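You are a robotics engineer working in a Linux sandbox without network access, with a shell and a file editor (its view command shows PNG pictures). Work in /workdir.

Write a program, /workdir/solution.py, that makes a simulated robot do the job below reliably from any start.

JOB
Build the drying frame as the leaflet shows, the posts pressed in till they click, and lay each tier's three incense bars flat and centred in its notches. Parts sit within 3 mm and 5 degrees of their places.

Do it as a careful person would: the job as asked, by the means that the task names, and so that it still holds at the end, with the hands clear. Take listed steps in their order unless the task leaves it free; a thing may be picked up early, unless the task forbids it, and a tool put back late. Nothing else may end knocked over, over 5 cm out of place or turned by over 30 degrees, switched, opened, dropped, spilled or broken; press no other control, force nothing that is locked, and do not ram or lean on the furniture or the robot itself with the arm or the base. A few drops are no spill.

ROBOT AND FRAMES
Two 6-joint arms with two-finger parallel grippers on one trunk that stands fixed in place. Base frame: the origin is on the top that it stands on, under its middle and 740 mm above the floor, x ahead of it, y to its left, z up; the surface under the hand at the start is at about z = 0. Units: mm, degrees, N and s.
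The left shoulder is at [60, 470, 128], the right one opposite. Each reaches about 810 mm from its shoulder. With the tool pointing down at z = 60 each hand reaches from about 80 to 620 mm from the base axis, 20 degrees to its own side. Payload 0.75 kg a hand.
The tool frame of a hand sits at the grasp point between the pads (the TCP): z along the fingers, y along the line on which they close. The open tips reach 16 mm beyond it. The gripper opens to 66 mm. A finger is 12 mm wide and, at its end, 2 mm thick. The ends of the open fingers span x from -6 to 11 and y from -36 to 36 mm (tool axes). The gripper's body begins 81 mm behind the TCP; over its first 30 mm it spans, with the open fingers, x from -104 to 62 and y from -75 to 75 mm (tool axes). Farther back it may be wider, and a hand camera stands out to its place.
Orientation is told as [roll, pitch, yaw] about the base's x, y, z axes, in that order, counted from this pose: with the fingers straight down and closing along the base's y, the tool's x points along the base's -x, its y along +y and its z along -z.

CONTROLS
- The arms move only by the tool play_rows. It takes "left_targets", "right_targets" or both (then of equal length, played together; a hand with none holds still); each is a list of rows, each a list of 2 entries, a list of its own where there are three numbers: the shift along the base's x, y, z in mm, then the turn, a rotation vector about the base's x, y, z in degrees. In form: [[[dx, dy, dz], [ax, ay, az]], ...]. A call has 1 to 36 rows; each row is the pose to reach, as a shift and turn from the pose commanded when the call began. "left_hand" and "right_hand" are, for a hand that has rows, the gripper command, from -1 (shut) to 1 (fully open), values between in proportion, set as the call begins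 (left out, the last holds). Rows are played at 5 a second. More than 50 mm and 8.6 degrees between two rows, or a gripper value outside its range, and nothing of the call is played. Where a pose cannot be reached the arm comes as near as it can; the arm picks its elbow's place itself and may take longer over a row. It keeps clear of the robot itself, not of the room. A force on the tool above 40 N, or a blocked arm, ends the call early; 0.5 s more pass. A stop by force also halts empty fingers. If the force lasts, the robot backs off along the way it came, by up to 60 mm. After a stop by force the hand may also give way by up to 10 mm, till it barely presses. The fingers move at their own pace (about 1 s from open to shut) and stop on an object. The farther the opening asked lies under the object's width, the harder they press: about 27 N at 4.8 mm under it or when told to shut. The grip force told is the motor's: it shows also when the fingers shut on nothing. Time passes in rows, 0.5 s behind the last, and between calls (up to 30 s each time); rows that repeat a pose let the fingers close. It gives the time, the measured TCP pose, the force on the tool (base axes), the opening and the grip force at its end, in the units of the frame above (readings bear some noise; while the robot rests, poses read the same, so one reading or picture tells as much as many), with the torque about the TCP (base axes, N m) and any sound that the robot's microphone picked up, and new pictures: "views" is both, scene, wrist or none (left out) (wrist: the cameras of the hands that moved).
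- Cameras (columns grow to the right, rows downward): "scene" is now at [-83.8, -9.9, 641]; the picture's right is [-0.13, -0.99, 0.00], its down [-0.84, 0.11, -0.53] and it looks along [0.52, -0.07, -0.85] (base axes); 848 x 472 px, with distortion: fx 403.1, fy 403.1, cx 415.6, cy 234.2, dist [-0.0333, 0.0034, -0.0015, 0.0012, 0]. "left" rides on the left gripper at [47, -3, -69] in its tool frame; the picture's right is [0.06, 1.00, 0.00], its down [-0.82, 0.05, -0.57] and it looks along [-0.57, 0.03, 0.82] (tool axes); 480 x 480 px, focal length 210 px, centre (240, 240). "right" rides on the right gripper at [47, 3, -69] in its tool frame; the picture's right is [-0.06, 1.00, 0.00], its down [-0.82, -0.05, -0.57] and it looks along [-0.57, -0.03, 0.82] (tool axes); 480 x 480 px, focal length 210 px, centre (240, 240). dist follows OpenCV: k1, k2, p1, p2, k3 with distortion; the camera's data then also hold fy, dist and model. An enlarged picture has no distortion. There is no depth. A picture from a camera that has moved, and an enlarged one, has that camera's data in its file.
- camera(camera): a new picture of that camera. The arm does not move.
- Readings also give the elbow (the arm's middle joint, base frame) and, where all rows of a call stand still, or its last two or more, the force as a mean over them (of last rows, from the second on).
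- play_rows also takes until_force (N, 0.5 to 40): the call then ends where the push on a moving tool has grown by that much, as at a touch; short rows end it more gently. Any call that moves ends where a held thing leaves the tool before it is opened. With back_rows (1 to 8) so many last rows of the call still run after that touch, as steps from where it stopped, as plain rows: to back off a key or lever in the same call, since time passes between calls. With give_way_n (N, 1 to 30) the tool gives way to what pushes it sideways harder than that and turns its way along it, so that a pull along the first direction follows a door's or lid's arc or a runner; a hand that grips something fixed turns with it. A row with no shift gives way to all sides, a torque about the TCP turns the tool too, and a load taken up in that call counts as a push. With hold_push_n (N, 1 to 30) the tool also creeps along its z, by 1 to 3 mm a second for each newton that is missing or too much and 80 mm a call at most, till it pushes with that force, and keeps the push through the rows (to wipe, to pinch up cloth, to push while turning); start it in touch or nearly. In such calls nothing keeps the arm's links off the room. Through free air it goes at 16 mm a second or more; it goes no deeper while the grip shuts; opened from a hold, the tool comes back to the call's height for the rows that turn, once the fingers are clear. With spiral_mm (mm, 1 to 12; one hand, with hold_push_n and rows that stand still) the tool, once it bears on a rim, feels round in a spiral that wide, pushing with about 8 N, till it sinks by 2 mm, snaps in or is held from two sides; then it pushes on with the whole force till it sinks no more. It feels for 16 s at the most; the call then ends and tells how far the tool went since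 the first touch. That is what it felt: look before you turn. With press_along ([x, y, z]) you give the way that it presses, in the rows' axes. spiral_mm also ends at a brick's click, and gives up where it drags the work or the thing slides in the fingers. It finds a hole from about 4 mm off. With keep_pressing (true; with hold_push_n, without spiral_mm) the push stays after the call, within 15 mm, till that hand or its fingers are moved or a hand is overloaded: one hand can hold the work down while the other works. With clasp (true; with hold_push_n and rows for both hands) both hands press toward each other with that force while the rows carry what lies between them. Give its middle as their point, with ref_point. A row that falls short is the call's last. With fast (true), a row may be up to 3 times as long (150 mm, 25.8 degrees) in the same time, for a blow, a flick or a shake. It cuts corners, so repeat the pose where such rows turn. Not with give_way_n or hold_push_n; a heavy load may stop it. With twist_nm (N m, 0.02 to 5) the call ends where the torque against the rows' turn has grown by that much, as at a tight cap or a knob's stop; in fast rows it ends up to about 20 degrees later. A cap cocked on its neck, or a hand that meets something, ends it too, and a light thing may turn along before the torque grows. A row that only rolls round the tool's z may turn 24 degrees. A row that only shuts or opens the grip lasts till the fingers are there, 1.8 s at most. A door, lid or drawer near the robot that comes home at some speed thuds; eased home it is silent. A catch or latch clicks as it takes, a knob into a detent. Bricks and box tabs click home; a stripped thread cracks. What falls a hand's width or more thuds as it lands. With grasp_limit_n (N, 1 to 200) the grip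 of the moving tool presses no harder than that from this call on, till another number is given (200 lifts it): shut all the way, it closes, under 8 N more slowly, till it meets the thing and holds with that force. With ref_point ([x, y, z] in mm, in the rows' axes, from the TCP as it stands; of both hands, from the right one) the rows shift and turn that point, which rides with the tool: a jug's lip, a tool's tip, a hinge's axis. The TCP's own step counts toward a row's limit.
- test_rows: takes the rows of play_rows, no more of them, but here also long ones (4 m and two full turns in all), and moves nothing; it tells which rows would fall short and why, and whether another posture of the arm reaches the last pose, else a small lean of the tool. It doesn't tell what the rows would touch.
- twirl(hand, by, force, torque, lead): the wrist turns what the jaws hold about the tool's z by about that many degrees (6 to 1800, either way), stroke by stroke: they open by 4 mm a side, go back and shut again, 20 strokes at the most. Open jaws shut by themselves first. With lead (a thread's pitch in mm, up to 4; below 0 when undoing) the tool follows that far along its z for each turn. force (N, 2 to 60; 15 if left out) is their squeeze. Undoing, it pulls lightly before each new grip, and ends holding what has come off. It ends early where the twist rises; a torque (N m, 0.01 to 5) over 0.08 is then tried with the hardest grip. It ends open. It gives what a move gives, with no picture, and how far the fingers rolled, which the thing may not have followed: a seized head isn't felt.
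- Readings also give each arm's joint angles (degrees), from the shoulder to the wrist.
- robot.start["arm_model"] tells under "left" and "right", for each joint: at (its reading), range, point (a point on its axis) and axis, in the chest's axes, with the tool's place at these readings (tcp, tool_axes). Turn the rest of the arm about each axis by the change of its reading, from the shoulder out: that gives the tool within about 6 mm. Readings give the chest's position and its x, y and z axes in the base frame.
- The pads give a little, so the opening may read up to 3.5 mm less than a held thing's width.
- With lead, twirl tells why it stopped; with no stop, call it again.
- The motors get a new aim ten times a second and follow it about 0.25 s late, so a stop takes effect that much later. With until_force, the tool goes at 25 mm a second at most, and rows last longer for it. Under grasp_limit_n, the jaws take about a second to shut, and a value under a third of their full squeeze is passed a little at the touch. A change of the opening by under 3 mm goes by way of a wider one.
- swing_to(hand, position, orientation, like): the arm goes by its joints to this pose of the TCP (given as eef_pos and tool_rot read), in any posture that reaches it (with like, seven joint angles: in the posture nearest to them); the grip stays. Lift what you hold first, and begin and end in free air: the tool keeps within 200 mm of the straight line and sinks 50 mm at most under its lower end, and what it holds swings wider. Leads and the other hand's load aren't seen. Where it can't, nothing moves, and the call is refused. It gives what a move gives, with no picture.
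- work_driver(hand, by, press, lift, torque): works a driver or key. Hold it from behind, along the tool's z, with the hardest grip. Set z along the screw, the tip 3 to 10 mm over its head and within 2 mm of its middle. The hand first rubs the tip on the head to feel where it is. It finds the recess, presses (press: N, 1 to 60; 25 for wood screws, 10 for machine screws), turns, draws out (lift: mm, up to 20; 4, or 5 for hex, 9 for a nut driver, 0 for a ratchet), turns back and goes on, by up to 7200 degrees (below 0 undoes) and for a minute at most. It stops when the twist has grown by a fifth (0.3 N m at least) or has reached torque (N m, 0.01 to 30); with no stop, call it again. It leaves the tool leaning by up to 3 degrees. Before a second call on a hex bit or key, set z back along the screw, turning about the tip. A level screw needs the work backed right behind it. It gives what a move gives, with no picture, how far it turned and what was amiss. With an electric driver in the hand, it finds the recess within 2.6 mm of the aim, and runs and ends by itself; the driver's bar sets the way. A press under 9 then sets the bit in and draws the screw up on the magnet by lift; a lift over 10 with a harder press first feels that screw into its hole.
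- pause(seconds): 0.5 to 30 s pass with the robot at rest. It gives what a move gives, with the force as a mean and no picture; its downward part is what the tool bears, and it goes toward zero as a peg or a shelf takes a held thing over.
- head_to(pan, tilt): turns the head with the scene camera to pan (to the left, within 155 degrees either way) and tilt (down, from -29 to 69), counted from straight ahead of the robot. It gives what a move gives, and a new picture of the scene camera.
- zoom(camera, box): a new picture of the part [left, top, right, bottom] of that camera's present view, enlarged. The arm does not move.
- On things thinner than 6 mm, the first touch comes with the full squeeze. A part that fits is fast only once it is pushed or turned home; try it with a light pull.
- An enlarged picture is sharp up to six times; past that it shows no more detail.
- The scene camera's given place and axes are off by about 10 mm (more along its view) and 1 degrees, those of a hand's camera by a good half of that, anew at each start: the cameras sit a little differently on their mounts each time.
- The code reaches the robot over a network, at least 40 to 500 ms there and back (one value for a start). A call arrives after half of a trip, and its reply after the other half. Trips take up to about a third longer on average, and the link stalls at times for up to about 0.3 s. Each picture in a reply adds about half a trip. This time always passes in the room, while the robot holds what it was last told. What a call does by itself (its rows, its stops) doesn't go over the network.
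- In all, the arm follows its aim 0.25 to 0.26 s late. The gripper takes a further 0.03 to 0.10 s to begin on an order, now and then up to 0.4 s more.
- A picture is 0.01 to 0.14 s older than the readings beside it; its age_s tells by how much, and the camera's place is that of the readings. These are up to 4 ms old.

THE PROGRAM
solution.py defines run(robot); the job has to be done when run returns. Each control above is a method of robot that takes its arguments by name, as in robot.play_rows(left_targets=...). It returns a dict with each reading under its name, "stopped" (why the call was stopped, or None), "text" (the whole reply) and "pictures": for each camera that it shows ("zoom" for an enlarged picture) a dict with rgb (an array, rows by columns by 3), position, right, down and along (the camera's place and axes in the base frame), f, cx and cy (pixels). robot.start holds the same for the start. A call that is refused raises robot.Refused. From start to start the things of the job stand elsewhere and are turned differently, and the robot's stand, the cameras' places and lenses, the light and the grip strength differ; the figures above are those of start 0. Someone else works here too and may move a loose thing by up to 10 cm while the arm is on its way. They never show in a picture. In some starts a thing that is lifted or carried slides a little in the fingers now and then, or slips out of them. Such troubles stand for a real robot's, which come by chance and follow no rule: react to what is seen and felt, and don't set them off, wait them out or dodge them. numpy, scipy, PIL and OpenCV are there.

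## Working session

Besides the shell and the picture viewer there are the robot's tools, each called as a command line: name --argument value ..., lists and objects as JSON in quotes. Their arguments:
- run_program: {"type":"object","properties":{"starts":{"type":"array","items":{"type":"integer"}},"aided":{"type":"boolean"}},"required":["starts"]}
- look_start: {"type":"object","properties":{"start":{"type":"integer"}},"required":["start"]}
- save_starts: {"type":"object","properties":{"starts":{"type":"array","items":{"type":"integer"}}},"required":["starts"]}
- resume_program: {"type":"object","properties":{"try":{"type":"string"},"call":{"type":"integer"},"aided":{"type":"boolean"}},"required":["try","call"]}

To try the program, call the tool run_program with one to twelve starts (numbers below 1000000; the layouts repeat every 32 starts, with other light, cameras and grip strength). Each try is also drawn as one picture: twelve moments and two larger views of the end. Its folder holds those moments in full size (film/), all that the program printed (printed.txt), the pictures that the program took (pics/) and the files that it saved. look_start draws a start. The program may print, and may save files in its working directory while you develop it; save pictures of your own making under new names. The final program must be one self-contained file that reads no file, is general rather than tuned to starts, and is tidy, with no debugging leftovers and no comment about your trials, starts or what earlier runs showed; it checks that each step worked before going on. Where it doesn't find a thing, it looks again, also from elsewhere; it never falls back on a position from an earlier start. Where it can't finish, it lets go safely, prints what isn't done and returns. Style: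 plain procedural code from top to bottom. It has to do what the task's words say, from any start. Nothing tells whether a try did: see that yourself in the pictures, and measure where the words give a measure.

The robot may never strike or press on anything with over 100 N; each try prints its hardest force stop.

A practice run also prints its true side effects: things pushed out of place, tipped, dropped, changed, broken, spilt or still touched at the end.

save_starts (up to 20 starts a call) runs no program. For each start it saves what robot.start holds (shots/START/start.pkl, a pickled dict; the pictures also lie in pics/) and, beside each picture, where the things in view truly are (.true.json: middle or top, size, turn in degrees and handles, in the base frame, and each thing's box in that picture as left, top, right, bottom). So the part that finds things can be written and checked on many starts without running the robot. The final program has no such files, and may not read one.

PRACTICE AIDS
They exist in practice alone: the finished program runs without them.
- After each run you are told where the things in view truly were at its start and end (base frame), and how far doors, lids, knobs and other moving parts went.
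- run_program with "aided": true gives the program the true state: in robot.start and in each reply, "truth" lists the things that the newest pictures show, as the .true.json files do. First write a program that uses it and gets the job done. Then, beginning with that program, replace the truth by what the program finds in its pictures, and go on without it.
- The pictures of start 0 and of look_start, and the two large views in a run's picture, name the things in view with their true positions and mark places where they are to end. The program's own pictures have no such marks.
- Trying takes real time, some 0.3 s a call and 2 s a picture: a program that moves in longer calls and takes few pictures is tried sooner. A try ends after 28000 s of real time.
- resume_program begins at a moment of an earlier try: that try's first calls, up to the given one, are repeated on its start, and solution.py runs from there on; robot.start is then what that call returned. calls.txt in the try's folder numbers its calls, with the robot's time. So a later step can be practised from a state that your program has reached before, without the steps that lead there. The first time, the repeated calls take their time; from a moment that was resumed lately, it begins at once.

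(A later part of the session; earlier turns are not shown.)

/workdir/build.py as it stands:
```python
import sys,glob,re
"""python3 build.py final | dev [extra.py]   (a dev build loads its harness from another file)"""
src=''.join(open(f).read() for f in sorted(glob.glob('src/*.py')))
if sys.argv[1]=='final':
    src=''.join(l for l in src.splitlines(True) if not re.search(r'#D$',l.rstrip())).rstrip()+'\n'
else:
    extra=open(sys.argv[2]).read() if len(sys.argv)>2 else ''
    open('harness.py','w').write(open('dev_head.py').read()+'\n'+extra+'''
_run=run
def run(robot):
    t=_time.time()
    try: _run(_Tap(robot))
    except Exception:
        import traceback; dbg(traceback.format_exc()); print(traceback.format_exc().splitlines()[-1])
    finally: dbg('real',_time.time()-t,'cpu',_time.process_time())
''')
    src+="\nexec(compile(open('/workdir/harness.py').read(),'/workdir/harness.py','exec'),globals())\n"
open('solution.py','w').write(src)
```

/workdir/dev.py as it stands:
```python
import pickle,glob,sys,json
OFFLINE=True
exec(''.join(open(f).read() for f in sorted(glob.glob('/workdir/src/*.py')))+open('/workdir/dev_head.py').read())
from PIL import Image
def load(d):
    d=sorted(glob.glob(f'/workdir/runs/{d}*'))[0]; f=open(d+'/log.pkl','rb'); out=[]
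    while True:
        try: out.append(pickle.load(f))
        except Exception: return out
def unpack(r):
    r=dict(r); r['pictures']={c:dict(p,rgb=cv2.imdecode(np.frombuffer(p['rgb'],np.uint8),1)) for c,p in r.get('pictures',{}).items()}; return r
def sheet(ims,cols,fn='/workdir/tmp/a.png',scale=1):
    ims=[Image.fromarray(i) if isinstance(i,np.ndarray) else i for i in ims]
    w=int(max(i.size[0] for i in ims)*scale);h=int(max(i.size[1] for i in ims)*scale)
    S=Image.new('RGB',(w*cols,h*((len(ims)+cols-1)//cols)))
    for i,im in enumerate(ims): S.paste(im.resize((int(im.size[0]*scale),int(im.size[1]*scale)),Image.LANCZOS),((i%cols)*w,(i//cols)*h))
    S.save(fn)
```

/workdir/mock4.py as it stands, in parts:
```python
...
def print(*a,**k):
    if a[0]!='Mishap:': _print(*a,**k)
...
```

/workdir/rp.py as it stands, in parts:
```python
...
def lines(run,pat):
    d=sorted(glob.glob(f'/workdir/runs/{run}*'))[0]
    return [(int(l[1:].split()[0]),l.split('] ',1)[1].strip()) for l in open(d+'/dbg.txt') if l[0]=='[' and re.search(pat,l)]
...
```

run_program --starts '[18,13,4,9]' --aided true

```text
start 18: the program ran to its end; ended at 1414 s after 642 calls; force stops 0; side effects: none; picture: runs/026_start18/film.png
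truly, at the start (base frame, mm): drying frame base middle [413.0, -27.0, 12.0], turned -87.0 degrees; notched rail middle [417.0, 149.0, 14.0], turned 26.0 degrees; notched rail middle [397.0, -178.0, 14.0], turned -8.0 degrees; fresh pine bar middle [144.0, 161.0, 6.0], turned -59.0 degrees; fresh pine bar middle [248.0, 155.0, 6.0], turned -93.0 degrees; fresh pine bar middle [294.0, 116.0, 6.0], turned -91.0 degrees; notched rail middle [639.0, 255.0, 14.0], turned 58.0 degrees; notched rail middle [430.0, -257.0, 14.0], turned -5.0 degrees; fresh rose bar middle [149.0, -40.0, 6.0], turned -89.0 degrees; fresh rose bar middle [217.0, -64.0, 6.0], turned -68.0 degrees; fresh rose bar middle [288.0, -134.0, 6.0], turned 98.0 degrees; notched rail middle [334.0, 353.0, 14.0], turned -167.0 degrees; notched rail middle [454.0, -401.0, 14.0], turned -172.0 degrees; fresh sandalwood bar middle [198.0, -245.0, 6.0], turned -90.0 degrees; fresh sandalwood bar middle [245.0, -322.0, 6.0], turned -92.0 degrees; fresh sandalwood bar middle [58.0, -158.0, 6.0], turned 69.0 degrees
truly, at the end (base frame, mm): drying frame base middle [413.0, -26.0, 12.0], turned -88.0 degrees; notched rail middle [411.0, 34.0, 38.0], turned -178.0 degrees; notched rail middle [416.0, -85.0, 38.0], turned -178.0 degrees; fresh pine bar middle [447.0, -24.0, 45.0], turned -88.0 degrees; fresh pine bar middle [380.0, -28.0, 45.0], turned 92.0 degrees; fresh pine bar middle [414.0, -27.0, 45.0], turned -88.0 degrees; notched rail middle [411.0, 34.0, 94.0], turned 2.0 degrees; notched rail middle [416.0, -85.0, 66.0], turned 2.0 degrees; fresh rose bar middle [379.0, -28.0, 73.0], turned -88.0 degrees; fresh rose bar middle [413.0, -25.0, 73.0], turned -88.0 degrees; fresh rose bar middle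 [446.0, -25.0, 73.0], turned 92.0 degrees; notched rail middle [410.0, 34.0, 66.0], turned 2.0 degrees; notched rail middle [415.0, -85.0, 94.0], turned 2.0 degrees; fresh sandalwood bar middle [447.0, -24.0, 101.0], turned 92.0 degrees; fresh sandalwood bar middle [380.0, -29.0, 101.0], turned 92.0 degrees; fresh sandalwood bar middle [412.0, -25.0, 101.0], turned -87.0 degrees
The frame is built and filled.

start 13: the program ran to its end; ended at 1460 s after 636 calls; force stops 0; side effects: none; picture: runs/026_start13/film.png
truly, at the start (base frame, mm): drying frame base middle [432.0, -72.0, 12.0], turned -90.0 degrees; notched rail middle [567.0, 273.0, 14.0], turned -68.0 degrees; notched rail middle [459.0, -393.0, 14.0], turned -13.0 degrees; fresh pine bar middle [431.0, 81.0, 6.0], turned 8.0 degrees; fresh pine bar middle [181.0, 156.0, 6.0], turned -103.0 degrees; fresh pine bar middle [424.0, 367.0, 6.0], turned 163.0 degrees; notched rail middle [353.0, 148.0, 14.0], turned 4.0 degrees; notched rail middle [432.0, -222.0, 14.0], turned -8.0 degrees; fresh rose bar middle [192.0, -74.0, 6.0], turned -91.0 degrees; fresh rose bar middle [119.0, -135.0, 6.0], turned 101.0 degrees; fresh rose bar middle [302.0, -19.0, 6.0], turned -94.0 degrees; notched rail middle [396.0, 209.0, 14.0], turned 0.0 degrees; notched rail middle [421.0, -297.0, 14.0], turned 167.0 degrees; fresh sandalwood bar middle [252.0, -374.0, 6.0], turned 89.0 degrees; fresh sandalwood bar middle [255.0, -47.0, 6.0], turned -84.0 degrees; fresh sandalwood bar middle [314.0, -288.0, 6.0], turned -95.0 degrees
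truly, at the end (base frame, mm): drying frame base middle [432.0, -72.0, 12.0], turned -91.0 degrees; notched rail middle [432.0, -12.0, 66.0], turned 0.0 degrees; notched rail middle [431.0, -132.0, 38.0], turned -1.0 degrees; fresh pine bar middle [466.0, -72.0, 45.0], turned 90.0 degrees; fresh pine bar middle [397.0, -72.0, 45.0], turned -91.0 degrees; fresh pine bar middle [432.0, -73.0, 45.0], turned -91.0 degrees; notched rail middle [433.0, -12.0, 94.0], turned -1.0 degrees; notched rail middle [431.0, -132.0, 66.0], turned 179.0 degrees; fresh rose bar middle [433.0, -71.0, 73.0], turned 90.0 degrees; fresh rose bar middle [397.0, -71.0, 73.0], turned -91.0 degrees; fresh rose bar middle [465.0, -73.0, 73.0], turned -90.0 degrees; notched rail middle [431.0, -132.0, 94.0], turned 179.0 degrees; notched rail middle [433.0, -12.0, 38.0], turned 179.0 degrees; fresh sandalwood bar middle [398.0, -71.0, 101.0], turned -91.0 degrees; fresh sandalwood bar middle [432.0, -72.0, 101.0], turned 89.0 degrees; fresh sandalwood bar middle [466.0, -74.0, 101.0], turned -91.0 degrees
The frame is built and filled.

start 4: the program ran to its end; ended at 1669 s after 705 calls; force stops 0; side effects: none; picture: runs/026_start4/film.png
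truly, at the start (base frame, mm): drying frame base middle [416.0, -33.0, 12.0], turned -87.0 degrees; notched rail middle [419.0, 108.0, 14.0], turned 0.0 degrees; notched rail middle [381.0, -186.0, 14.0], turned -2.0 degrees; fresh pine bar middle [65.0, 154.0, 6.0], turned -58.0 degrees; fresh pine bar middle [223.0, 164.0, 6.0], turned -73.0 degrees; fresh pine bar middle [289.0, 149.0, 6.0], turned -91.0 degrees; notched rail middle [410.0, 152.0, 14.0], turned 0.0 degrees; notched rail middle [110.0, -178.0, 14.0], turned 66.0 degrees; fresh rose bar middle [155.0, 7.0, 6.0], turned -83.0 degrees; fresh rose bar middle [245.0, -54.0, 6.0], turned -91.0 degrees; fresh rose bar middle [276.0, -32.0, 6.0], turned -90.0 degrees; notched rail middle [416.0, 208.0, 14.0], turned 178.0 degrees; notched rail middle [414.0, -274.0, 14.0], turned -172.0 degrees; fresh sandalwood bar middle [193.0, -267.0, 6.0], turned -102.0 degrees; fresh sandalwood bar middle [294.0, -352.0, 6.0], turned -82.0 degrees; fresh sandalwood bar middle [473.0, -387.0, 6.0], turned -177.0 degrees
truly, at the end (base frame, mm): drying frame base middle [416.0, -33.0, 12.0], turned -87.0 degrees; notched rail middle [419.0, -92.0, 94.0], turned 3.0 degrees; notched rail middle [413.0, 28.0, 66.0], turned -177.0 degrees; fresh pine bar middle [381.0, -34.0, 45.0], turned 93.0 degrees; fresh pine bar middle [451.0, -30.0, 45.0], turned -87.0 degrees; fresh pine bar middle [417.0, -33.0, 45.0], turned 93.0 degrees; notched rail middle [412.0, 27.0, 94.0], turned -177.0 degrees; notched rail middle [419.0, -92.0, 38.0], turned -177.0 degrees; fresh rose bar middle [416.0, -31.0, 73.0], turned 93.0 degrees; fresh rose bar middle [450.0, -30.0, 73.0], turned -87.0 degrees; fresh rose bar middle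 [382.0, -35.0, 73.0], turned -87.0 degrees; notched rail middle [413.0, 27.0, 38.0], turned 3.0 degrees; notched rail middle [419.0, -92.0, 66.0], turned 3.0 degrees; fresh sandalwood bar middle [449.0, -31.0, 101.0], turned 93.0 degrees; fresh sandalwood bar middle [383.0, -35.0, 101.0], turned -87.0 degrees; fresh sandalwood bar middle [416.0, -33.0, 101.0], turned 93.0 degrees
Mishap: the rail is not where it was
Mishap: the rail has slipped out
Mishap: the rail has slipped out
The frame is built and filled.

start 9: the program ran to its end; ended at 1751 s after 733 calls; force stops 0; side effects: none; picture: runs/026_start9/film.png
truly, at the start (base frame, mm): drying frame base middle [422.0, -42.0, 12.0], turned -83.0 degrees; notched rail middle [410.0, 101.0, 14.0], turned -4.0 degrees; notched rail middle [415.0, -191.0, 14.0], turned -3.0 degrees; fresh pine bar middle [107.0, 241.0, 6.0], turned 104.0 degrees; fresh pine bar middle [158.0, 32.0, 6.0], turned -102.0 degrees; fresh pine bar middle [262.0, 166.0, 6.0], turned -111.0 degrees; notched rail middle [172.0, 240.0, 14.0], turned 99.0 degrees; notched rail middle [445.0, -249.0, 14.0], turned 13.0 degrees; fresh rose bar middle [96.0, -285.0, 6.0], turned -116.0 degrees; fresh rose bar middle [239.0, -125.0, 6.0], turned -83.0 degrees; fresh rose bar middle [287.0, -45.0, 6.0], turned -90.0 degrees; notched rail middle [456.0, 349.0, 14.0], turned -137.0 degrees; notched rail middle [430.0, -360.0, 14.0], turned -142.0 degrees; fresh sandalwood bar middle [181.0, -279.0, 6.0], turned -80.0 degrees; fresh sandalwood bar middle [240.0, -365.0, 6.0], turned 92.0 degrees; fresh sandalwood bar middle [295.0, -300.0, 6.0], turned -81.0 degrees
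truly, at the end (base frame, mm): drying frame base middle [420.0, -41.0, 12.0], turned -83.0 degrees; notched rail middle [413.0, 18.0, 94.0], turned 7.0 degrees; notched rail middle [428.0, -100.0, 66.0], turned 7.0 degrees; fresh pine bar middle [454.0, -36.0, 45.0], turned 97.0 degrees; fresh pine bar middle [421.0, -40.0, 45.0], turned 98.0 degrees; fresh pine bar middle [387.0, -44.0, 45.0], turned -83.0 degrees; notched rail middle [413.0, 18.0, 38.0], turned 7.0 degrees; notched rail middle [427.0, -101.0, 94.0], turned -173.0 degrees; fresh rose bar middle [386.0, -45.0, 73.0], turned -83.0 degrees; fresh rose bar middle [421.0, -38.0, 73.0], turned 97.0 degrees; fresh rose bar middle [454.0, -37.0, 73.0], turned -82.0 degrees; notched rail middle [414.0, 18.0, 66.0], turned -173.0 degrees; notched rail middle [428.0, -100.0, 38.0], turned -173.0 degrees; fresh sandalwood bar middle [419.0, -40.0, 101.0], turned 97.0 degrees; fresh sandalwood bar middle [453.0, -36.0, 101.0], turned 97.0 degrees; fresh sandalwood bar middle [386.0, -47.0, 101.0], turned 97.0 degrees
Mishap: the rail is not where it was
Mishap: the rail has slipped out
The frame is built and filled.
```

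```bash
cd /workdir; for s in 18 13 4 9; do echo "== $s"; grep -h "EXP\|put right\|drag\|MISHAP\|STOPPED\|SOUND.*\(thud\|crack\)" runs/026_start$s/dbg.txt | cut -c1-170; done
```

```text
== 18
[209 486.9] EXP drag
[209 486.9] plan drag left [253.65 152.87   5.5 ] [ 1.08 39.99  0.  ] [-61.05  13.35  17.12] [ 0.   -0.5  -0.87]
[217 507.6] drag [ 2.1  -3.    2.84 -0.87 -0.66 -0.32] [-0.9, 2.2, 7.7]
[219 511.4] dragged [ 1.07 35.87 -1.95 -0.81 -0.37 -0.17] [0.9, -1.2, 3.2]
[291 673.8] EXP shift green -5.73
[316 722.3] put right [-1.95  3.18 -0.    0.01 -0.01 -0.18] [ 0.24  0.39  0.26  0.11  0.1  -0.04]
[347 787.2] EXP drag
[347 787.2] plan drag left [339.89 352.55  14.  ] [38.81  9.68  0.  ] [-54.76  17.6   24.48] [-0.   -0.5  -0.87]
[353 803.2] drag [ 5.62 -3.01  3.11 -0.96 -1.5   0.08] [-6.0, 3.1, 21.5]
[355 806.8] dragged [41.02  2.8   3.36 -1.31 -1.07 -0.85] [-3.6, -0.8, 17.8]
[528 1182.9] EXP shift yellow 5.19
[565 1258.6] EXP shift yellow 5.78
[595 1315.2] put right [-0.79  6.93  0.   -0.    0.01  0.08] [ 0.03 -0.19 -0.03  0.01 -0.05  0.07]
[611 1354.8] EXP shift yellow -3.85
[637 1405.1] put right [ 0.02 -3.58  0.   -0.    0.01 -0.1 ] [-0.19  0.24  0.69  0.16 -0.1   0.26]
== 13
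[210 492.1] EXP drag
[210 492.1] plan drag left [437.13  82.38   5.5 ] [39.57  5.83  0.  ] [ 0.   13.35 17.12] [-0.   -0.5  -0.87]
[216 507.7] drag [ 2.74 -2.75  3.76 -0.91 -0.78 -0.01] [0.5, -0.5, 4.0]
[218 511.5] dragged [37.72 -0.99  3.92 -0.83 -0.45 -0.66] [-2.4, -0.4, 6.6]
[234 553.6] EXP shift green 3.98
[260 602.6] put right [-0.27 -5.01  0.    0.01 -0.01 -0.26] [ 0.03  0.07 -0.36 -0.03  0.04  0.01]
[354 818.3] EXP drag
[354 818.3] plan drag left [358.05 148.96  14.  ] [39.82  3.75  0.  ] [ 0.   17.6  24.48] [-0.   -0.5  -0.87]
[360 834.5] drag [-0.31  0.21 -4.97 -0.05 -0.06 -0.11] [-0.2, -0.1, 0.9]
[362 838.2] dragged [39.95  3.53 -5.05 -0.33  0.01 -0.32] [0.2, -0.4, 0.7]
[426 997.1] EXP shift red 5.96
[539 1250.7] put right [-0.53  6.22  0.02 -0.02  0.01 -0.27] [ 0.13  0.55  0.12  0.01 -0.11 -0.06]
[604 1399.7] EXP shift yellow -4.20
[631 1450.1] put right [-0.16 -2.75  0.01 -0.01  0.02  0.04] [-0.02 -0.47 -0.72  0.    0.02 -0.17]
== 4
[192 459.6] MISHAP the rail is not where it was
[232 560.3] EXP drag
[232 560.3] plan drag left [292.65 146.6    5.5 ] [ 0.73 39.99  0.  ] [-61.05  13.35  17.12] [ 0.   -0.5  -0.87]
[238 579.2] drag [ 2.07 -3.07  3.35 -0.68 -0.83 -0.56] [-0.9, 2.0, 8.5]
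[240 583.3] dragged [ 0.38 37.21 -0.38 -0.65 -0.32 -0.28] [0.2, -0.2, 1.8]
[286 694.4] EXP shift green -4.89
[312 743.2] put right [-0.08  4.53 -0.01  0.02  0.    0.05] [-0.87  0.2   0.63 -0.15  0.18 -0.02]
[379 897.2] EXP drag
[379 897.2] plan drag right [ 381.22 -190.37   14.  ] [-39.94   2.12   0.  ] [-54.76  17.6   24.48] [ 0.   -0.5  -0.87]
[384 911.5] drag [ 3.42  2.91  3.42  0.94 -0.62 -0.19] [0.7, 0.7, 4.5]
[386 915.8] dragged [-39.86   2.73  -4.93   0.12  -0.01   0.38] [0.3, 0.0, -0.6]
[404 968.6] STOPPED stopped in row 10 (right hand): the held thing left the tool; the commanded pose is now the measured one
[404 971.3] MISHAP the rail has slipped out
[502 1204.9] EXP shift red -4.33
[524 1244.9] STOPPED stopped in row 9 (left hand): the held thing left the tool; the commanded pose is now the measured one
[524 1247.2] MISHAP the rail has slipped out
[614 1474.0] put right [ 0.41 -5.58  0.    0.    0.01 -0.34] [0.32 0.03 1.98 0.01 0.01 0.02]
[675 1612.7] EXP shift yellow 4.63
[700 1659.7] put right [ 0.53  3.79  0.    0.    0.02 -0.2 ] [-0.15  0.2  -0.16 -0.08  0.07 -0.14]
== 9
[208 506.3] EXP drag
[208 506.3] plan drag left [103.16 238.99   5.5 ] [-9.86 38.76  0.  ] [-61.05  13.35  17.12] [-0.   -0.5  -0.87]
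[213 523.3] drag [ 1.14 -2.2   2.23 -0.59 -0.76  0.07] [-1.5, 1.9, 12.3]
[215 527.4] dragged [-8.96 32.21  0.75 -1.38 -0.65 -0.5 ] [0.5, -3.1, 9.5]
[254 621.1] EXP shift green -5.59
[277 665.5] put right [-1.    5.42  0.02 -0.02 -0.01 -0.2 ] [-0.19  0.31  0.83  0.23  0.01 -0.03]
[351 831.5] EXP drag
[351 831.5] plan drag left [451.69 349.78  14.  ] [29.08 27.47  0.  ] [-54.76 -17.6   24.48] [-0.    0.5  -0.87]
[354 839.5] MISHAP the rail is not where it was
[421 1048.5] STOPPED stopped in row 10 (left hand): the held thing left the tool; the commanded pose is now the measured one
[421 1051.2] MISHAP the rail has slipped out
[498 1246.0] EXP shift red 4.95
[535 1321.2] EXP shift red -5.01
[623 1511.2] put right [ 0.08 -4.53  0.   -0.    0.01  0.2 ] [ 0.31 -0.25 -0.32  0.    0.13 -0.05]
[666 1612.1] EXP shift yellow -4.82
[689 1657.0] put right [ 0.52 -6.64  0.   -0.01  0.02  0.36] [-0.01 -0.45 -0.42 -0.08  0.16  0.  ]
[705 1689.9] put right [-0.07  2.33  0.   -0.    0.01  0.04] [-0.24 -0.36  0.58 -0.14  0.11  0.18]
```

```bash
cd /workdir; cat > t61.py <<'EOF'
exec(open('rp.py').read())
for run in sys.argv[1:]:
    L=load(run)
    for c,l in lines(run,' dragged '):
        def tr(rng):
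            for i in rng:
                t=L[i][2].get('truth')
                if t and L[i][2].get('pictures'): yield i,t
        pl=[x for cc,x in lines(run,'plan drag') if cc<=c][-1]; p=np.array(re.findall(r'-?\d+\.\d*',pl)[:3],float)
        print(run,pl[:70])
        for i,t in tr(range(c-8,c+12)):
            near=[x for x in t if norm(np.array(x['middle'])[:2]-p[:2])<50 and 'middle' in x]
            print('  ',i,L[i][0],[(x['name'][:12],x['middle'],x.get('turn',x.get('turn_deg'))) for x in near])
EOF
python3 - <<'EOF'
import json,glob
print(open(glob.glob('/workdir/shots/*/pics/*.true.json')[0]).read()[:600])
EOF
python3 t61.py 026_start18 026_start13 026_start4 026_start9 2>&1 | cut -c1-200 | head -70
```

```text
{"time_s": 0.0, "things": [{"name": "drying frame base", "centre": [421.0, -38.0, 12.0], "size": [200.0, 172.0, 24.0], "yaw": -98.0, "tilt": 0, "foot_top_z": [0.0, 24.0], "box": [318, 148, 422, 225]}, {"name": "notched rail", "centre": [387.0, 107.0, 14.0], "size": [148.0, 22.0, 28.0], "yaw": -1.0, "tilt": 0, "foot_top_z": [0.0, 28.0], "box": [291, 175, 309, 245]}, {"name": "notched rail", "centre": [378.0, -189.0, 14.0], "size": [148.0, 22.0, 28.0], "yaw": -7.0, "tilt": 0, "foot_top_z": [0.0, 28.0], "box": [435, 156, 457, 222]}, {"name": "fresh pine bar", "centre": [101.0, 216.0, 6.0], "size"
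026_start18 plan drag left [253.65 152.87   5.5 ] [ 1.08 39.99  0.  ] [-61.05  13.
Traceback (most recent call last):
  File "/workdir/t61.py", line 12, in <module>
    near=[x for x in t if norm(np.array(x['middle'])[:2]-p[:2])<50 and 'middle' in x]
                                        ~^^^^^^^^^^
KeyError: 'middle'
```

```bash
cd /workdir; sed -i "s/near=.*/near=[x for x in (t['things'] if isinstance(t,dict) else t) if norm(np.array(x['centre'])[:2]-p[:2])<50]/; s/x\['middle'\],x.get('turn',x.get('turn_deg'))/x['centre'],x['yaw']/" t61.py; python3 t61.py 026_start18 026_start13 026_start4 026_start9 2>&1 | cut -c1-200 | head -70
```

```text
026_start18 plan drag left [253.65 152.87   5.5 ] [ 1.08 39.99  0.  ] [-61.05  13.
   213 play_rows [('fresh pine b', [248.0, 155.0, 6.0], -93.0)]
   218 play_rows [('fresh pine b', [251.0, 153.0, 6.0], -93.0)]
   220 play_rows [('fresh pine b', [256.0, 181.0, 6.0], -91.0)]
   224 zoom [('fresh pine b', [256.0, 181.0, 6.0], -91.0)]
   225 zoom [('fresh pine b', [256.0, 181.0, 6.0], -91.0)]
   228 play_rows [('fresh pine b', [256.0, 181.0, 6.0], -91.0)]
026_start18 plan drag left [339.89 352.55  14.  ] [38.81  9.68  0.  ] [-54.76  17.
   347 zoom [('notched rail', [334.0, 353.0, 14.0], -167.0)]
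   350 play_rows [('notched rail', [334.0, 353.0, 14.0], -167.0)]
   354 play_rows [('notched rail', [339.0, 350.0, 14.0], -166.0)]
   356 play_rows [('notched rail', [374.0, 355.0, 14.0], -166.0)]
   359 zoom [('notched rail', [374.0, 355.0, 14.0], -166.0)]
   360 zoom [('notched rail', [374.0, 355.0, 14.0], -166.0)]
   363 play_rows [('notched rail', [374.0, 355.0, 14.0], -166.0)]
026_start13 plan drag left [437.13  82.38   5.5 ] [39.57  5.83  0.  ] [ 0.   13.35
   210 zoom [('fresh pine b', [431.0, 81.0, 6.0], 8.0)]
   213 play_rows [('fresh pine b', [431.0, 81.0, 6.0], 8.0)]
   217 play_rows [('fresh pine b', [433.0, 79.0, 6.0], 8.0)]
   219 play_rows [('fresh pine b', [468.0, 81.0, 6.0], 7.0)]
   222 zoom [('fresh pine b', [468.0, 81.0, 6.0], 7.0)]
   223 zoom [('fresh pine b', [468.0, 81.0, 6.0], 7.0)]
   226 play_rows [('fresh pine b', [468.0, 81.0, 6.0], 7.0)]
026_start13 plan drag left [358.05 148.96  14.  ] [39.82  3.75  0.  ] [ 0.   17.6 
   354 zoom [('notched rail', [353.0, 148.0, 14.0], 4.0)]
   357 play_rows [('notched rail', [353.0, 148.0, 14.0], 4.0)]
   361 play_rows [('notched rail', [353.0, 148.0, 14.0], 4.0)]
   363 play_rows [('notched rail', [386.0, 150.0, 14.0], 0.0)]
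   366 zoom [('notched rail', [386.0, 150.0, 14.0], 0.0)]
   367 zoom [('notched rail', [386.0, 150.0, 14.0], 0.0)]
   370 play_rows [('notched rail', [386.0, 150.0, 14.0], 0.0)]
026_start4 plan drag left [292.65 146.6    5.5 ] [ 0.73 39.99  0.  ] [-61.05  13.
   232 zoom [('fresh pine b', [289.0, 149.0, 6.0], -91.0)]
   235 play_rows [('fresh pine b', [289.0, 149.0, 6.0], -91.0)]
   239 play_rows [('fresh pine b', [291.0, 147.0, 6.0], -90.0)]
   241 play_rows [('fresh pine b', [295.0, 178.0, 6.0], -89.0)]
   245 zoom [('fresh pine b', [295.0, 178.0, 6.0], -89.0)]
   246 zoom [('fresh pine b', [295.0, 178.0, 6.0], -89.0)]
   249 play_rows [('fresh pine b', [295.0, 178.0, 6.0], -89.0)]
   251 play_rows [('fresh pine b', [295.0, 178.0, 6.0], -89.0)]
026_start4 plan drag right [ 381.22 -190.37   14.  ] [-39.94   2.12   0.  ] [-54.
   379 zoom [('notched rail', [381.0, -186.0, 14.0], -2.0)]
   382 play_rows [('notched rail', [381.0, -186.0, 14.0], -2.0)]
   385 play_rows [('notched rail', [384.0, -182.0, 14.0], -2.0)]
   387 play_rows [('notched rail', [368.0, -179.0, 14.0], -2.0)]
   390 zoom [('notched rail', [368.0, -179.0, 14.0], -2.0)]
   391 zoom [('notched rail', [368.0, -179.0, 14.0], -2.0)]
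   394 play_rows [('notched rail', [368.0, -179.0, 14.0], -2.0)]
   396 zoom [('notched rail', [368.0, -179.0, 14.0], -2.0)]
026_start9 plan drag left [103.16 238.99   5.5 ] [-9.86 38.76  0.  ] [-61.05  13.
   208 zoom [('fresh pine b', [107.0, 241.0, 6.0], 104.0)]
   211 play_rows [('fresh pine b', [107.0, 241.0, 6.0], 104.0)]
   214 play_rows [('fresh pine b', [108.0, 239.0, 6.0], 104.0)]
   216 play_rows [('fresh pine b', [101.0, 274.0, 8.0], 104.0)]
   219 zoom [('fresh pine b', [103.0, 274.0, 6.0], 103.0)]
   220 zoom [('fresh pine b', [103.0, 274.0, 6.0], 103.0)]
   223 play_rows [('fresh pine b', [103.0, 274.0, 6.0], 103.0)]
```

```bash
cd /workdir; cp -r src old/src_027; python3 build.py dev; du -sh runs; df -h /workdir | tail -1
```

```text
2.7G	runs
/dev/vda        252G  4.2G   77G   6% /
```

run_program --starts '[128,129,130,131,133,134]'

```text
start 128: the program ran to its end; ended at 1226 s after 539 calls; force stops 0; side effects: none; picture: runs/027_start128/film.png
truly, at the start (base frame, mm): drying frame base middle [423.0, -32.0, 12.0], turned -84.0 degrees; notched rail middle [643.0, 349.0, 14.0], turned 27.0 degrees; notched rail middle [448.0, -185.0, 14.0], turned 9.0 degrees; fresh pine bar middle [224.0, 165.0, 6.0], turned -75.0 degrees; fresh pine bar middle [154.0, 282.0, 6.0], turned -93.0 degrees; fresh pine bar middle [289.0, 158.0, 6.0], turned -100.0 degrees; notched rail middle [401.0, 122.0, 14.0], turned -10.0 degrees; notched rail middle [391.0, -238.0, 14.0], turned 1.0 degrees; fresh rose bar middle [158.0, -51.0, 6.0], turned -79.0 degrees; fresh rose bar middle [81.0, -190.0, 6.0], turned -23.0 degrees; fresh rose bar middle [242.0, -60.0, 6.0], turned -75.0 degrees; notched rail middle [467.0, 212.0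, 14.0], turned -1.0 degrees; notched rail middle [409.0, -308.0, 14.0], turned 0.0 degrees; fresh sandalwood bar middle [550.0, -397.0, 6.0], turned 5.0 degrees; fresh sandalwood bar middle [255.0, -287.0, 6.0], turned -89.0 degrees; fresh sandalwood bar middle [287.0, -245.0, 6.0], turned -90.0 degrees
truly, at the end (base frame, mm): drying frame base middle [423.0, -31.0, 12.0], turned -84.0 degrees; notched rail middle [417.0, 28.0, 38.0], turned 6.0 degrees; notched rail middle [429.0, -91.0, 66.0], turned -174.0 degrees; fresh pine bar middle [424.0, -32.0, 45.0], turned 96.0 degrees; fresh pine bar middle [389.0, -34.0, 45.0], turned 96.0 degrees; fresh pine bar middle [456.0, -27.0, 45.0], turned 96.0 degrees; notched rail middle [417.0, 28.0, 66.0], turned 6.0 degrees; notched rail middle [429.0, -91.0, 94.0], turned 6.0 degrees; fresh rose bar middle [457.0, -27.0, 73.0], turned -84.0 degrees; fresh rose bar middle [424.0, -32.0, 73.0], turned 96.0 degrees; fresh rose bar middle [390.0, -35.0, 73.0], turned 96.0 degrees; notched rail middle [417.0, 28.0, 94.0], turned 6.0 degrees; notched rail middle [429.0, -91.0, 38.0], turned -174.0 degrees; fresh sandalwood bar middle [390.0, -35.0, 101.0], turned -84.0 degrees; fresh sandalwood bar middle [457.0, -28.0, 101.0], turned 95.0 degrees; fresh sandalwood bar middle [422.0, -33.0, 101.0], turned 96.0 degrees
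Mishap: the rail is not where it was
The frame is built and filled.

start 129: the program ran to its end; ended at 1190 s after 443 calls; force stops 0; side effects: none; picture: runs/027_start129/film.png
truly, at the start (base frame, mm): drying frame base middle [421.0, -43.0, 12.0], turned -80.0 degrees; notched rail middle [429.0, 104.0, 14.0], turned -4.0 degrees; notched rail middle [379.0, -194.0, 14.0], turned -2.0 degrees; fresh pine bar middle [134.0, 109.0, 6.0], turned 110.0 degrees; fresh pine bar middle [249.0, 214.0, 6.0], turned 93.0 degrees; fresh pine bar middle [299.0, 217.0, 6.0], turned -97.0 degrees; notched rail middle [423.0, 150.0, 14.0], turned -2.0 degrees; notched rail middle [433.0, -236.0, 14.0], turned -1.0 degrees; fresh rose bar middle [215.0, -20.0, 6.0], turned -92.0 degrees; fresh rose bar middle [93.0, -154.0, 6.0], turned 46.0 degrees; fresh rose bar middle [264.0, 29.0, 6.0], turned -99.0 degrees; notched rail middle [412.0, 200.0, 14.0], turned -3.0 degrees; notched rail middle [403.0, -290.0, 14.0], turned -6.0 degrees; fresh sandalwood bar middle [197.0, -288.0, 6.0], turned -81.0 degrees; fresh sandalwood bar middle [260.0, -339.0, 6.0], turned -91.0 degrees; fresh sandalwood bar middle [514.0, -400.0, 6.0], turned -145.0 degrees
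truly, at the end (base frame, mm): drying frame base middle [421.0, -43.0, 12.0], turned -80.0 degrees; notched rail middle [429.0, 104.0, 14.0], turned -4.0 degrees; notched rail middle [379.0, -194.0, 14.0], turned -2.0 degrees; fresh pine bar middle [134.0, 109.0, 6.0], turned 110.0 degrees; fresh pine bar middle [249.0, 214.0, 6.0], turned 93.0 degrees; fresh pine bar middle [299.0, 217.0, 6.0], turned -97.0 degrees; notched rail middle [423.0, 150.0, 14.0], turned -2.0 degrees; notched rail middle [433.0, -236.0, 14.0], turned -1.0 degrees; fresh rose bar middle [215.0, -20.0, 6.0], turned -92.0 degrees; fresh rose bar middle [93.0, -154.0, 6.0], turned 46.0 degrees; fresh rose bar middle [264.0, 29.0, 6.0], turned -99.0 degrees; notched rail middle [412.0, 200.0, 14.0], turned -3.0 degrees; notched rail middle [403.0, -290.0, 14.0], turned -6.0 degrees; fresh sandalwood bar middle [197.0, -288.0, 6.0], turned -81.0 degrees; fresh sandalwood bar middle [260.0, -339.0, 6.0], turned -91.0 degrees; fresh sandalwood bar middle [514.0, -400.0, 6.0], turned -145.0 degrees
Mishap: the base has been moved
Mishap: the base has been moved
Mishap: the base has been moved
Mishap: the base has been moved
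Mishap: the base has been moved
Mishap: the base has been moved
Mishap: the base has been moved
Mishap: the base has been moved
Mishap: the base has been moved
Giving up: too many mishaps in a row. Not done: the posts, the lowest rails, the green bars, the middle rails, the red bars, the top rails, the yellow bars.

start 130: the program ran to its end; ended at 1288 s after 578 calls; force stops 0; side effects: none; picture: runs/027_start130/film.png
truly, at the start (base frame, mm): drying frame base middle [408.0, -14.0, 12.0], turned -91.0 degrees; notched rail middle [596.0, 319.0, 14.0], turned -115.0 degrees; notched rail middle [420.0, -195.0, 14.0], turned 140.0 degrees; fresh pine bar middle [181.0, 264.0, 6.0], turned 93.0 degrees; fresh pine bar middle [241.0, 150.0, 6.0], turned -86.0 degrees; fresh pine bar middle [295.0, 146.0, 6.0], turned -91.0 degrees; notched rail middle [395.0, 149.0, 14.0], turned 6.0 degrees; notched rail middle [456.0, -379.0, 14.0], turned 166.0 degrees; fresh rose bar middle [172.0, 28.0, 6.0], turned -100.0 degrees; fresh rose bar middle [223.0, -60.0, 6.0], turned -91.0 degrees; fresh rose bar middle [270.0, -58.0, 6.0], turned -80.0 degrees; notched rail middle [451.0, 228.0, 14.0], turned 0.0 degrees; notched rail middle [462.0, -304.0, 14.0], turned 2.0 degrees; fresh sandalwood bar middle [21.0, -150.0, 6.0], turned 156.0 degrees; fresh sandalwood bar middle [157.0, -210.0, 6.0], turned -82.0 degrees; fresh sandalwood bar middle [318.0, -271.0, 6.0], turned -98.0 degrees
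truly, at the end (base frame, mm): drying frame base middle [407.0, -15.0, 12.0], turned -91.0 degrees; notched rail middle [409.0, 45.0, 66.0], turned 179.0 degrees; notched rail middle [406.0, -75.0, 94.0], turned -1.0 degrees; fresh pine bar middle [408.0, -16.0, 45.0], turned -91.0 degrees; fresh pine bar middle [442.0, -17.0, 45.0], turned -91.0 degrees; fresh pine bar middle [374.0, -15.0, 45.0], turned 89.0 degrees; notched rail middle [409.0, 44.0, 38.0], turned -1.0 degrees; notched rail middle [406.0, -75.0, 38.0], turned -1.0 degrees; fresh rose bar middle [407.0, -14.0, 73.0], turned 89.0 degrees; fresh rose bar middle [373.0, -14.0, 73.0], turned -92.0 degrees; fresh rose bar middle [442.0, -16.0, 73.0], turned 89.0 degrees; notched rail middle [409.0, 44.0, 94.0], turned 179.0 degrees; notched rail middle [406.0, -75.0, 66.0], turned -1.0 degrees; fresh sandalwood bar middle [441.0, -17.0, 101.0], turned 89.0 degrees; fresh sandalwood bar middle [374.0, -15.0, 101.0], turned 89.0 degrees; fresh sandalwood bar middle [408.0, -14.0, 101.0], turned 88.0 degrees
The frame is built and filled.

start 131: the program ran to its end; ended at 1247 s after 548 calls; force stops 0; side effects: none; picture: runs/027_start131/film.png
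truly, at the start (base frame, mm): drying frame base middle [421.0, -38.0, 12.0], turned -98.0 degrees; notched rail middle [387.0, 107.0, 14.0], turned -1.0 degrees; notched rail middle [378.0, -189.0, 14.0], turned -7.0 degrees; fresh pine bar middle [101.0, 216.0, 6.0], turned -59.0 degrees; fresh pine bar middle [401.0, 209.0, 6.0], turned 176.0 degrees; fresh pine bar middle [239.0, 178.0, 6.0], turned -57.0 degrees; notched rail middle [411.0, 148.0, 14.0], turned 0.0 degrees; notched rail middle [410.0, -242.0, 14.0], turned 0.0 degrees; fresh rose bar middle [189.0, 5.0, 6.0], turned -100.0 degrees; fresh rose bar middle [239.0, -56.0, 6.0], turned -90.0 degrees; fresh rose bar middle [299.0, -20.0, 6.0], turned -90.0 degrees; notched rail middle [519.0, 364.0, 14.0], turned 3.0 degrees; notched rail middle [457.0, -284.0, 14.0], turned -2.0 degrees; fresh sandalwood bar middle [187.0, -339.0, 6.0], turned 129.0 degrees; fresh sandalwood bar middle [128.0, -134.0, 6.0], turned 161.0 degrees; fresh sandalwood bar middle [393.0, -377.0, 6.0], turned 158.0 degrees
truly, at the end (base frame, mm): drying frame base middle [420.0, -38.0, 12.0], turned -98.0 degrees; notched rail middle [413.0, -98.0, 94.0], turned -8.0 degrees; notched rail middle [413.0, -97.0, 38.0], turned -8.0 degrees; fresh pine bar middle [387.0, -33.0, 45.0], turned 83.0 degrees; fresh pine bar middle [421.0, -38.0, 45.0], turned -98.0 degrees; fresh pine bar middle [455.0, -40.0, 45.0], turned -98.0 degrees; notched rail middle [429.0, 21.0, 94.0], turned 172.0 degrees; notched rail middle [413.0, -97.0, 66.0], turned -8.0 degrees; fresh rose bar middle [388.0, -33.0, 73.0], turned -97.0 degrees; fresh rose bar middle [421.0, -39.0, 73.0], turned 82.0 degrees; fresh rose bar middle [454.0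, -42.0, 73.0], turned -98.0 degrees; notched rail middle [429.0, 22.0, 38.0], turned 173.0 degrees; notched rail middle [429.0, 21.0, 66.0], turned -8.0 degrees; fresh sandalwood bar middle [387.0, -34.0, 101.0], turned 82.0 degrees; fresh sandalwood bar middle [454.0, -44.0, 101.0], turned -97.0 degrees; fresh sandalwood bar middle [421.0, -39.0, 101.0], turned -98.0 degrees
The frame is built and filled.

start 133: the program ran to its end; ended at 1368 s after 587 calls; force stops 0; side effects: none; picture: runs/027_start133/film.png
truly, at the start (base frame, mm): drying frame base middle [420.0, -52.0, 12.0], turned -86.0 degrees; notched rail middle [429.0, 86.0, 14.0], turned -5.0 degrees; notched rail middle [379.0, -191.0, 14.0], turned 1.0 degrees; fresh pine bar middle [243.0, 41.0, 6.0], turned -89.0 degrees; fresh pine bar middle [182.0, 220.0, 6.0], turned -89.0 degrees; fresh pine bar middle [287.0, 155.0, 6.0], turned -90.0 degrees; notched rail middle [389.0, 143.0, 14.0], turned 1.0 degrees; notched rail middle [503.0, -264.0, 14.0], turned -23.0 degrees; fresh rose bar middle [173.0, 2.0, 6.0], turned -70.0 degrees; fresh rose bar middle [65.0, 194.0, 6.0], turned -104.0 degrees; fresh rose bar middle [295.0, -36.0, 6.0], turned -89.0 degrees; notched rail middle [396.0, 358.0, 14.0], turned -177.0 degrees; notched rail middle [295.0, -409.0, 14.0], turned 155.0 degrees; fresh sandalwood bar middle [186.0, -234.0, 6.0], turned -88.0 degrees; fresh sandalwood bar middle [243.0, -240.0, 6.0], turned -79.0 degrees; fresh sandalwood bar middle [77.0, -134.0, 6.0], turned 92.0 degrees
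truly, at the end (base frame, mm): drying frame base middle [419.0, -52.0, 12.0], turned -87.0 degrees; notched rail middle [423.0, -112.0, 94.0], turned -176.0 degrees; notched rail middle [423.0, -112.0, 66.0], turned -177.0 degrees; fresh pine bar middle [420.0, -52.0, 45.0], turned 93.0 degrees; fresh pine bar middle [386.0, -55.0, 45.0], turned -87.0 degrees; fresh pine bar middle [454.0, -50.0, 45.0], turned 93.0 degrees; notched rail middle [415.0, 7.0, 66.0], turned -176.0 degrees; notched rail middle [416.0, 8.0, 38.0], turned 3.0 degrees; fresh rose bar middle [421.0, -52.0, 73.0], turned 94.0 degrees; fresh rose bar middle [452.0, -51.0, 73.0], turned -86.0 degrees; fresh rose bar middle [385.0, -55.0, 73.0], turned -86.0 degrees; notched rail middle [416.0, 7.0, 94.0], turned 3.0 degrees; notched rail middle [423.0, -112.0, 38.0], turned -176.0 degrees; fresh sandalwood bar middle [454.0, -51.0, 101.0], turned 93.0 degrees; fresh sandalwood bar middle [387.0, -55.0, 101.0], turned -87.0 degrees; fresh sandalwood bar middle [420.0, -53.0, 101.0], turned 93.0 degrees
Mishap: the rail is not where it was
The frame is built and filled.

start 134: the program ran to its end; ended at 1498 s after 597 calls; force stops 0; side effects: none; picture: runs/027_start134/film.png
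truly, at the start (base frame, mm): drying frame base middle [420.0, -48.0, 12.0], turned -81.0 degrees; notched rail middle [395.0, 143.0, 14.0], turned -17.0 degrees; notched rail middle [412.0, -222.0, 14.0], turned -1.0 degrees; fresh pine bar middle [120.0, 110.0, 6.0], turned -104.0 degrees; fresh pine bar middle [217.0, 153.0, 6.0], turned 67.0 degrees; fresh pine bar middle [286.0, 177.0, 6.0], turned -87.0 degrees; notched rail middle [635.0, 306.0, 14.0], turned 100.0 degrees; notched rail middle [497.0, -344.0, 14.0], turned -93.0 degrees; fresh rose bar middle [199.0, -61.0, 6.0], turned -90.0 degrees; fresh rose bar middle [237.0, -31.0, 6.0], turned -91.0 degrees; fresh rose bar middle [280.0, -60.0, 6.0], turned -88.0 degrees; notched rail middle [422.0, 242.0, 14.0], turned 7.0 degrees; notched rail middle [397.0, -327.0, 14.0], turned 92.0 degrees; fresh sandalwood bar middle [192.0, -281.0, 6.0], turned 94.0 degrees; fresh sandalwood bar middle [237.0, -222.0, 6.0], turned -91.0 degrees; fresh sandalwood bar middle [277.0, -275.0, 6.0], turned 92.0 degrees
truly, at the end (base frame, mm): drying frame base middle [419.0, -48.0, 12.0], turned -81.0 degrees; notched rail middle [410.0, 11.0, 66.0], turned -171.0 degrees; notched rail middle [429.0, -107.0, 38.0], turned -171.0 degrees; fresh pine bar middle [420.0, -47.0, 45.0], turned -82.0 degrees; fresh pine bar middle [386.0, -53.0, 45.0], turned 99.0 degrees; fresh pine bar middle [452.0, -43.0, 45.0], turned 99.0 degrees; notched rail middle [410.0, 11.0, 94.0], turned -171.0 degrees; notched rail middle [428.0, -107.0, 66.0], turned 9.0 degrees; fresh rose bar middle [419.0, -47.0, 73.0], turned -81.0 degrees; fresh rose bar middle [454.0, -42.0, 73.0], turned 99.0 degrees; fresh rose bar middle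 [385.0, -53.0, 73.0], turned 99.0 degrees; notched rail middle [429.0, -107.0, 94.0], turned -171.0 degrees; notched rail middle [410.0, 12.0, 38.0], turned -171.0 degrees; fresh sandalwood bar middle [386.0, -54.0, 101.0], turned -82.0 degrees; fresh sandalwood bar middle [420.0, -48.0, 101.0], turned -82.0 degrees; fresh sandalwood bar middle [453.0, -42.0, 101.0], turned 99.0 degrees
Mishap: the rail is not where it was
The frame is built and filled.
```

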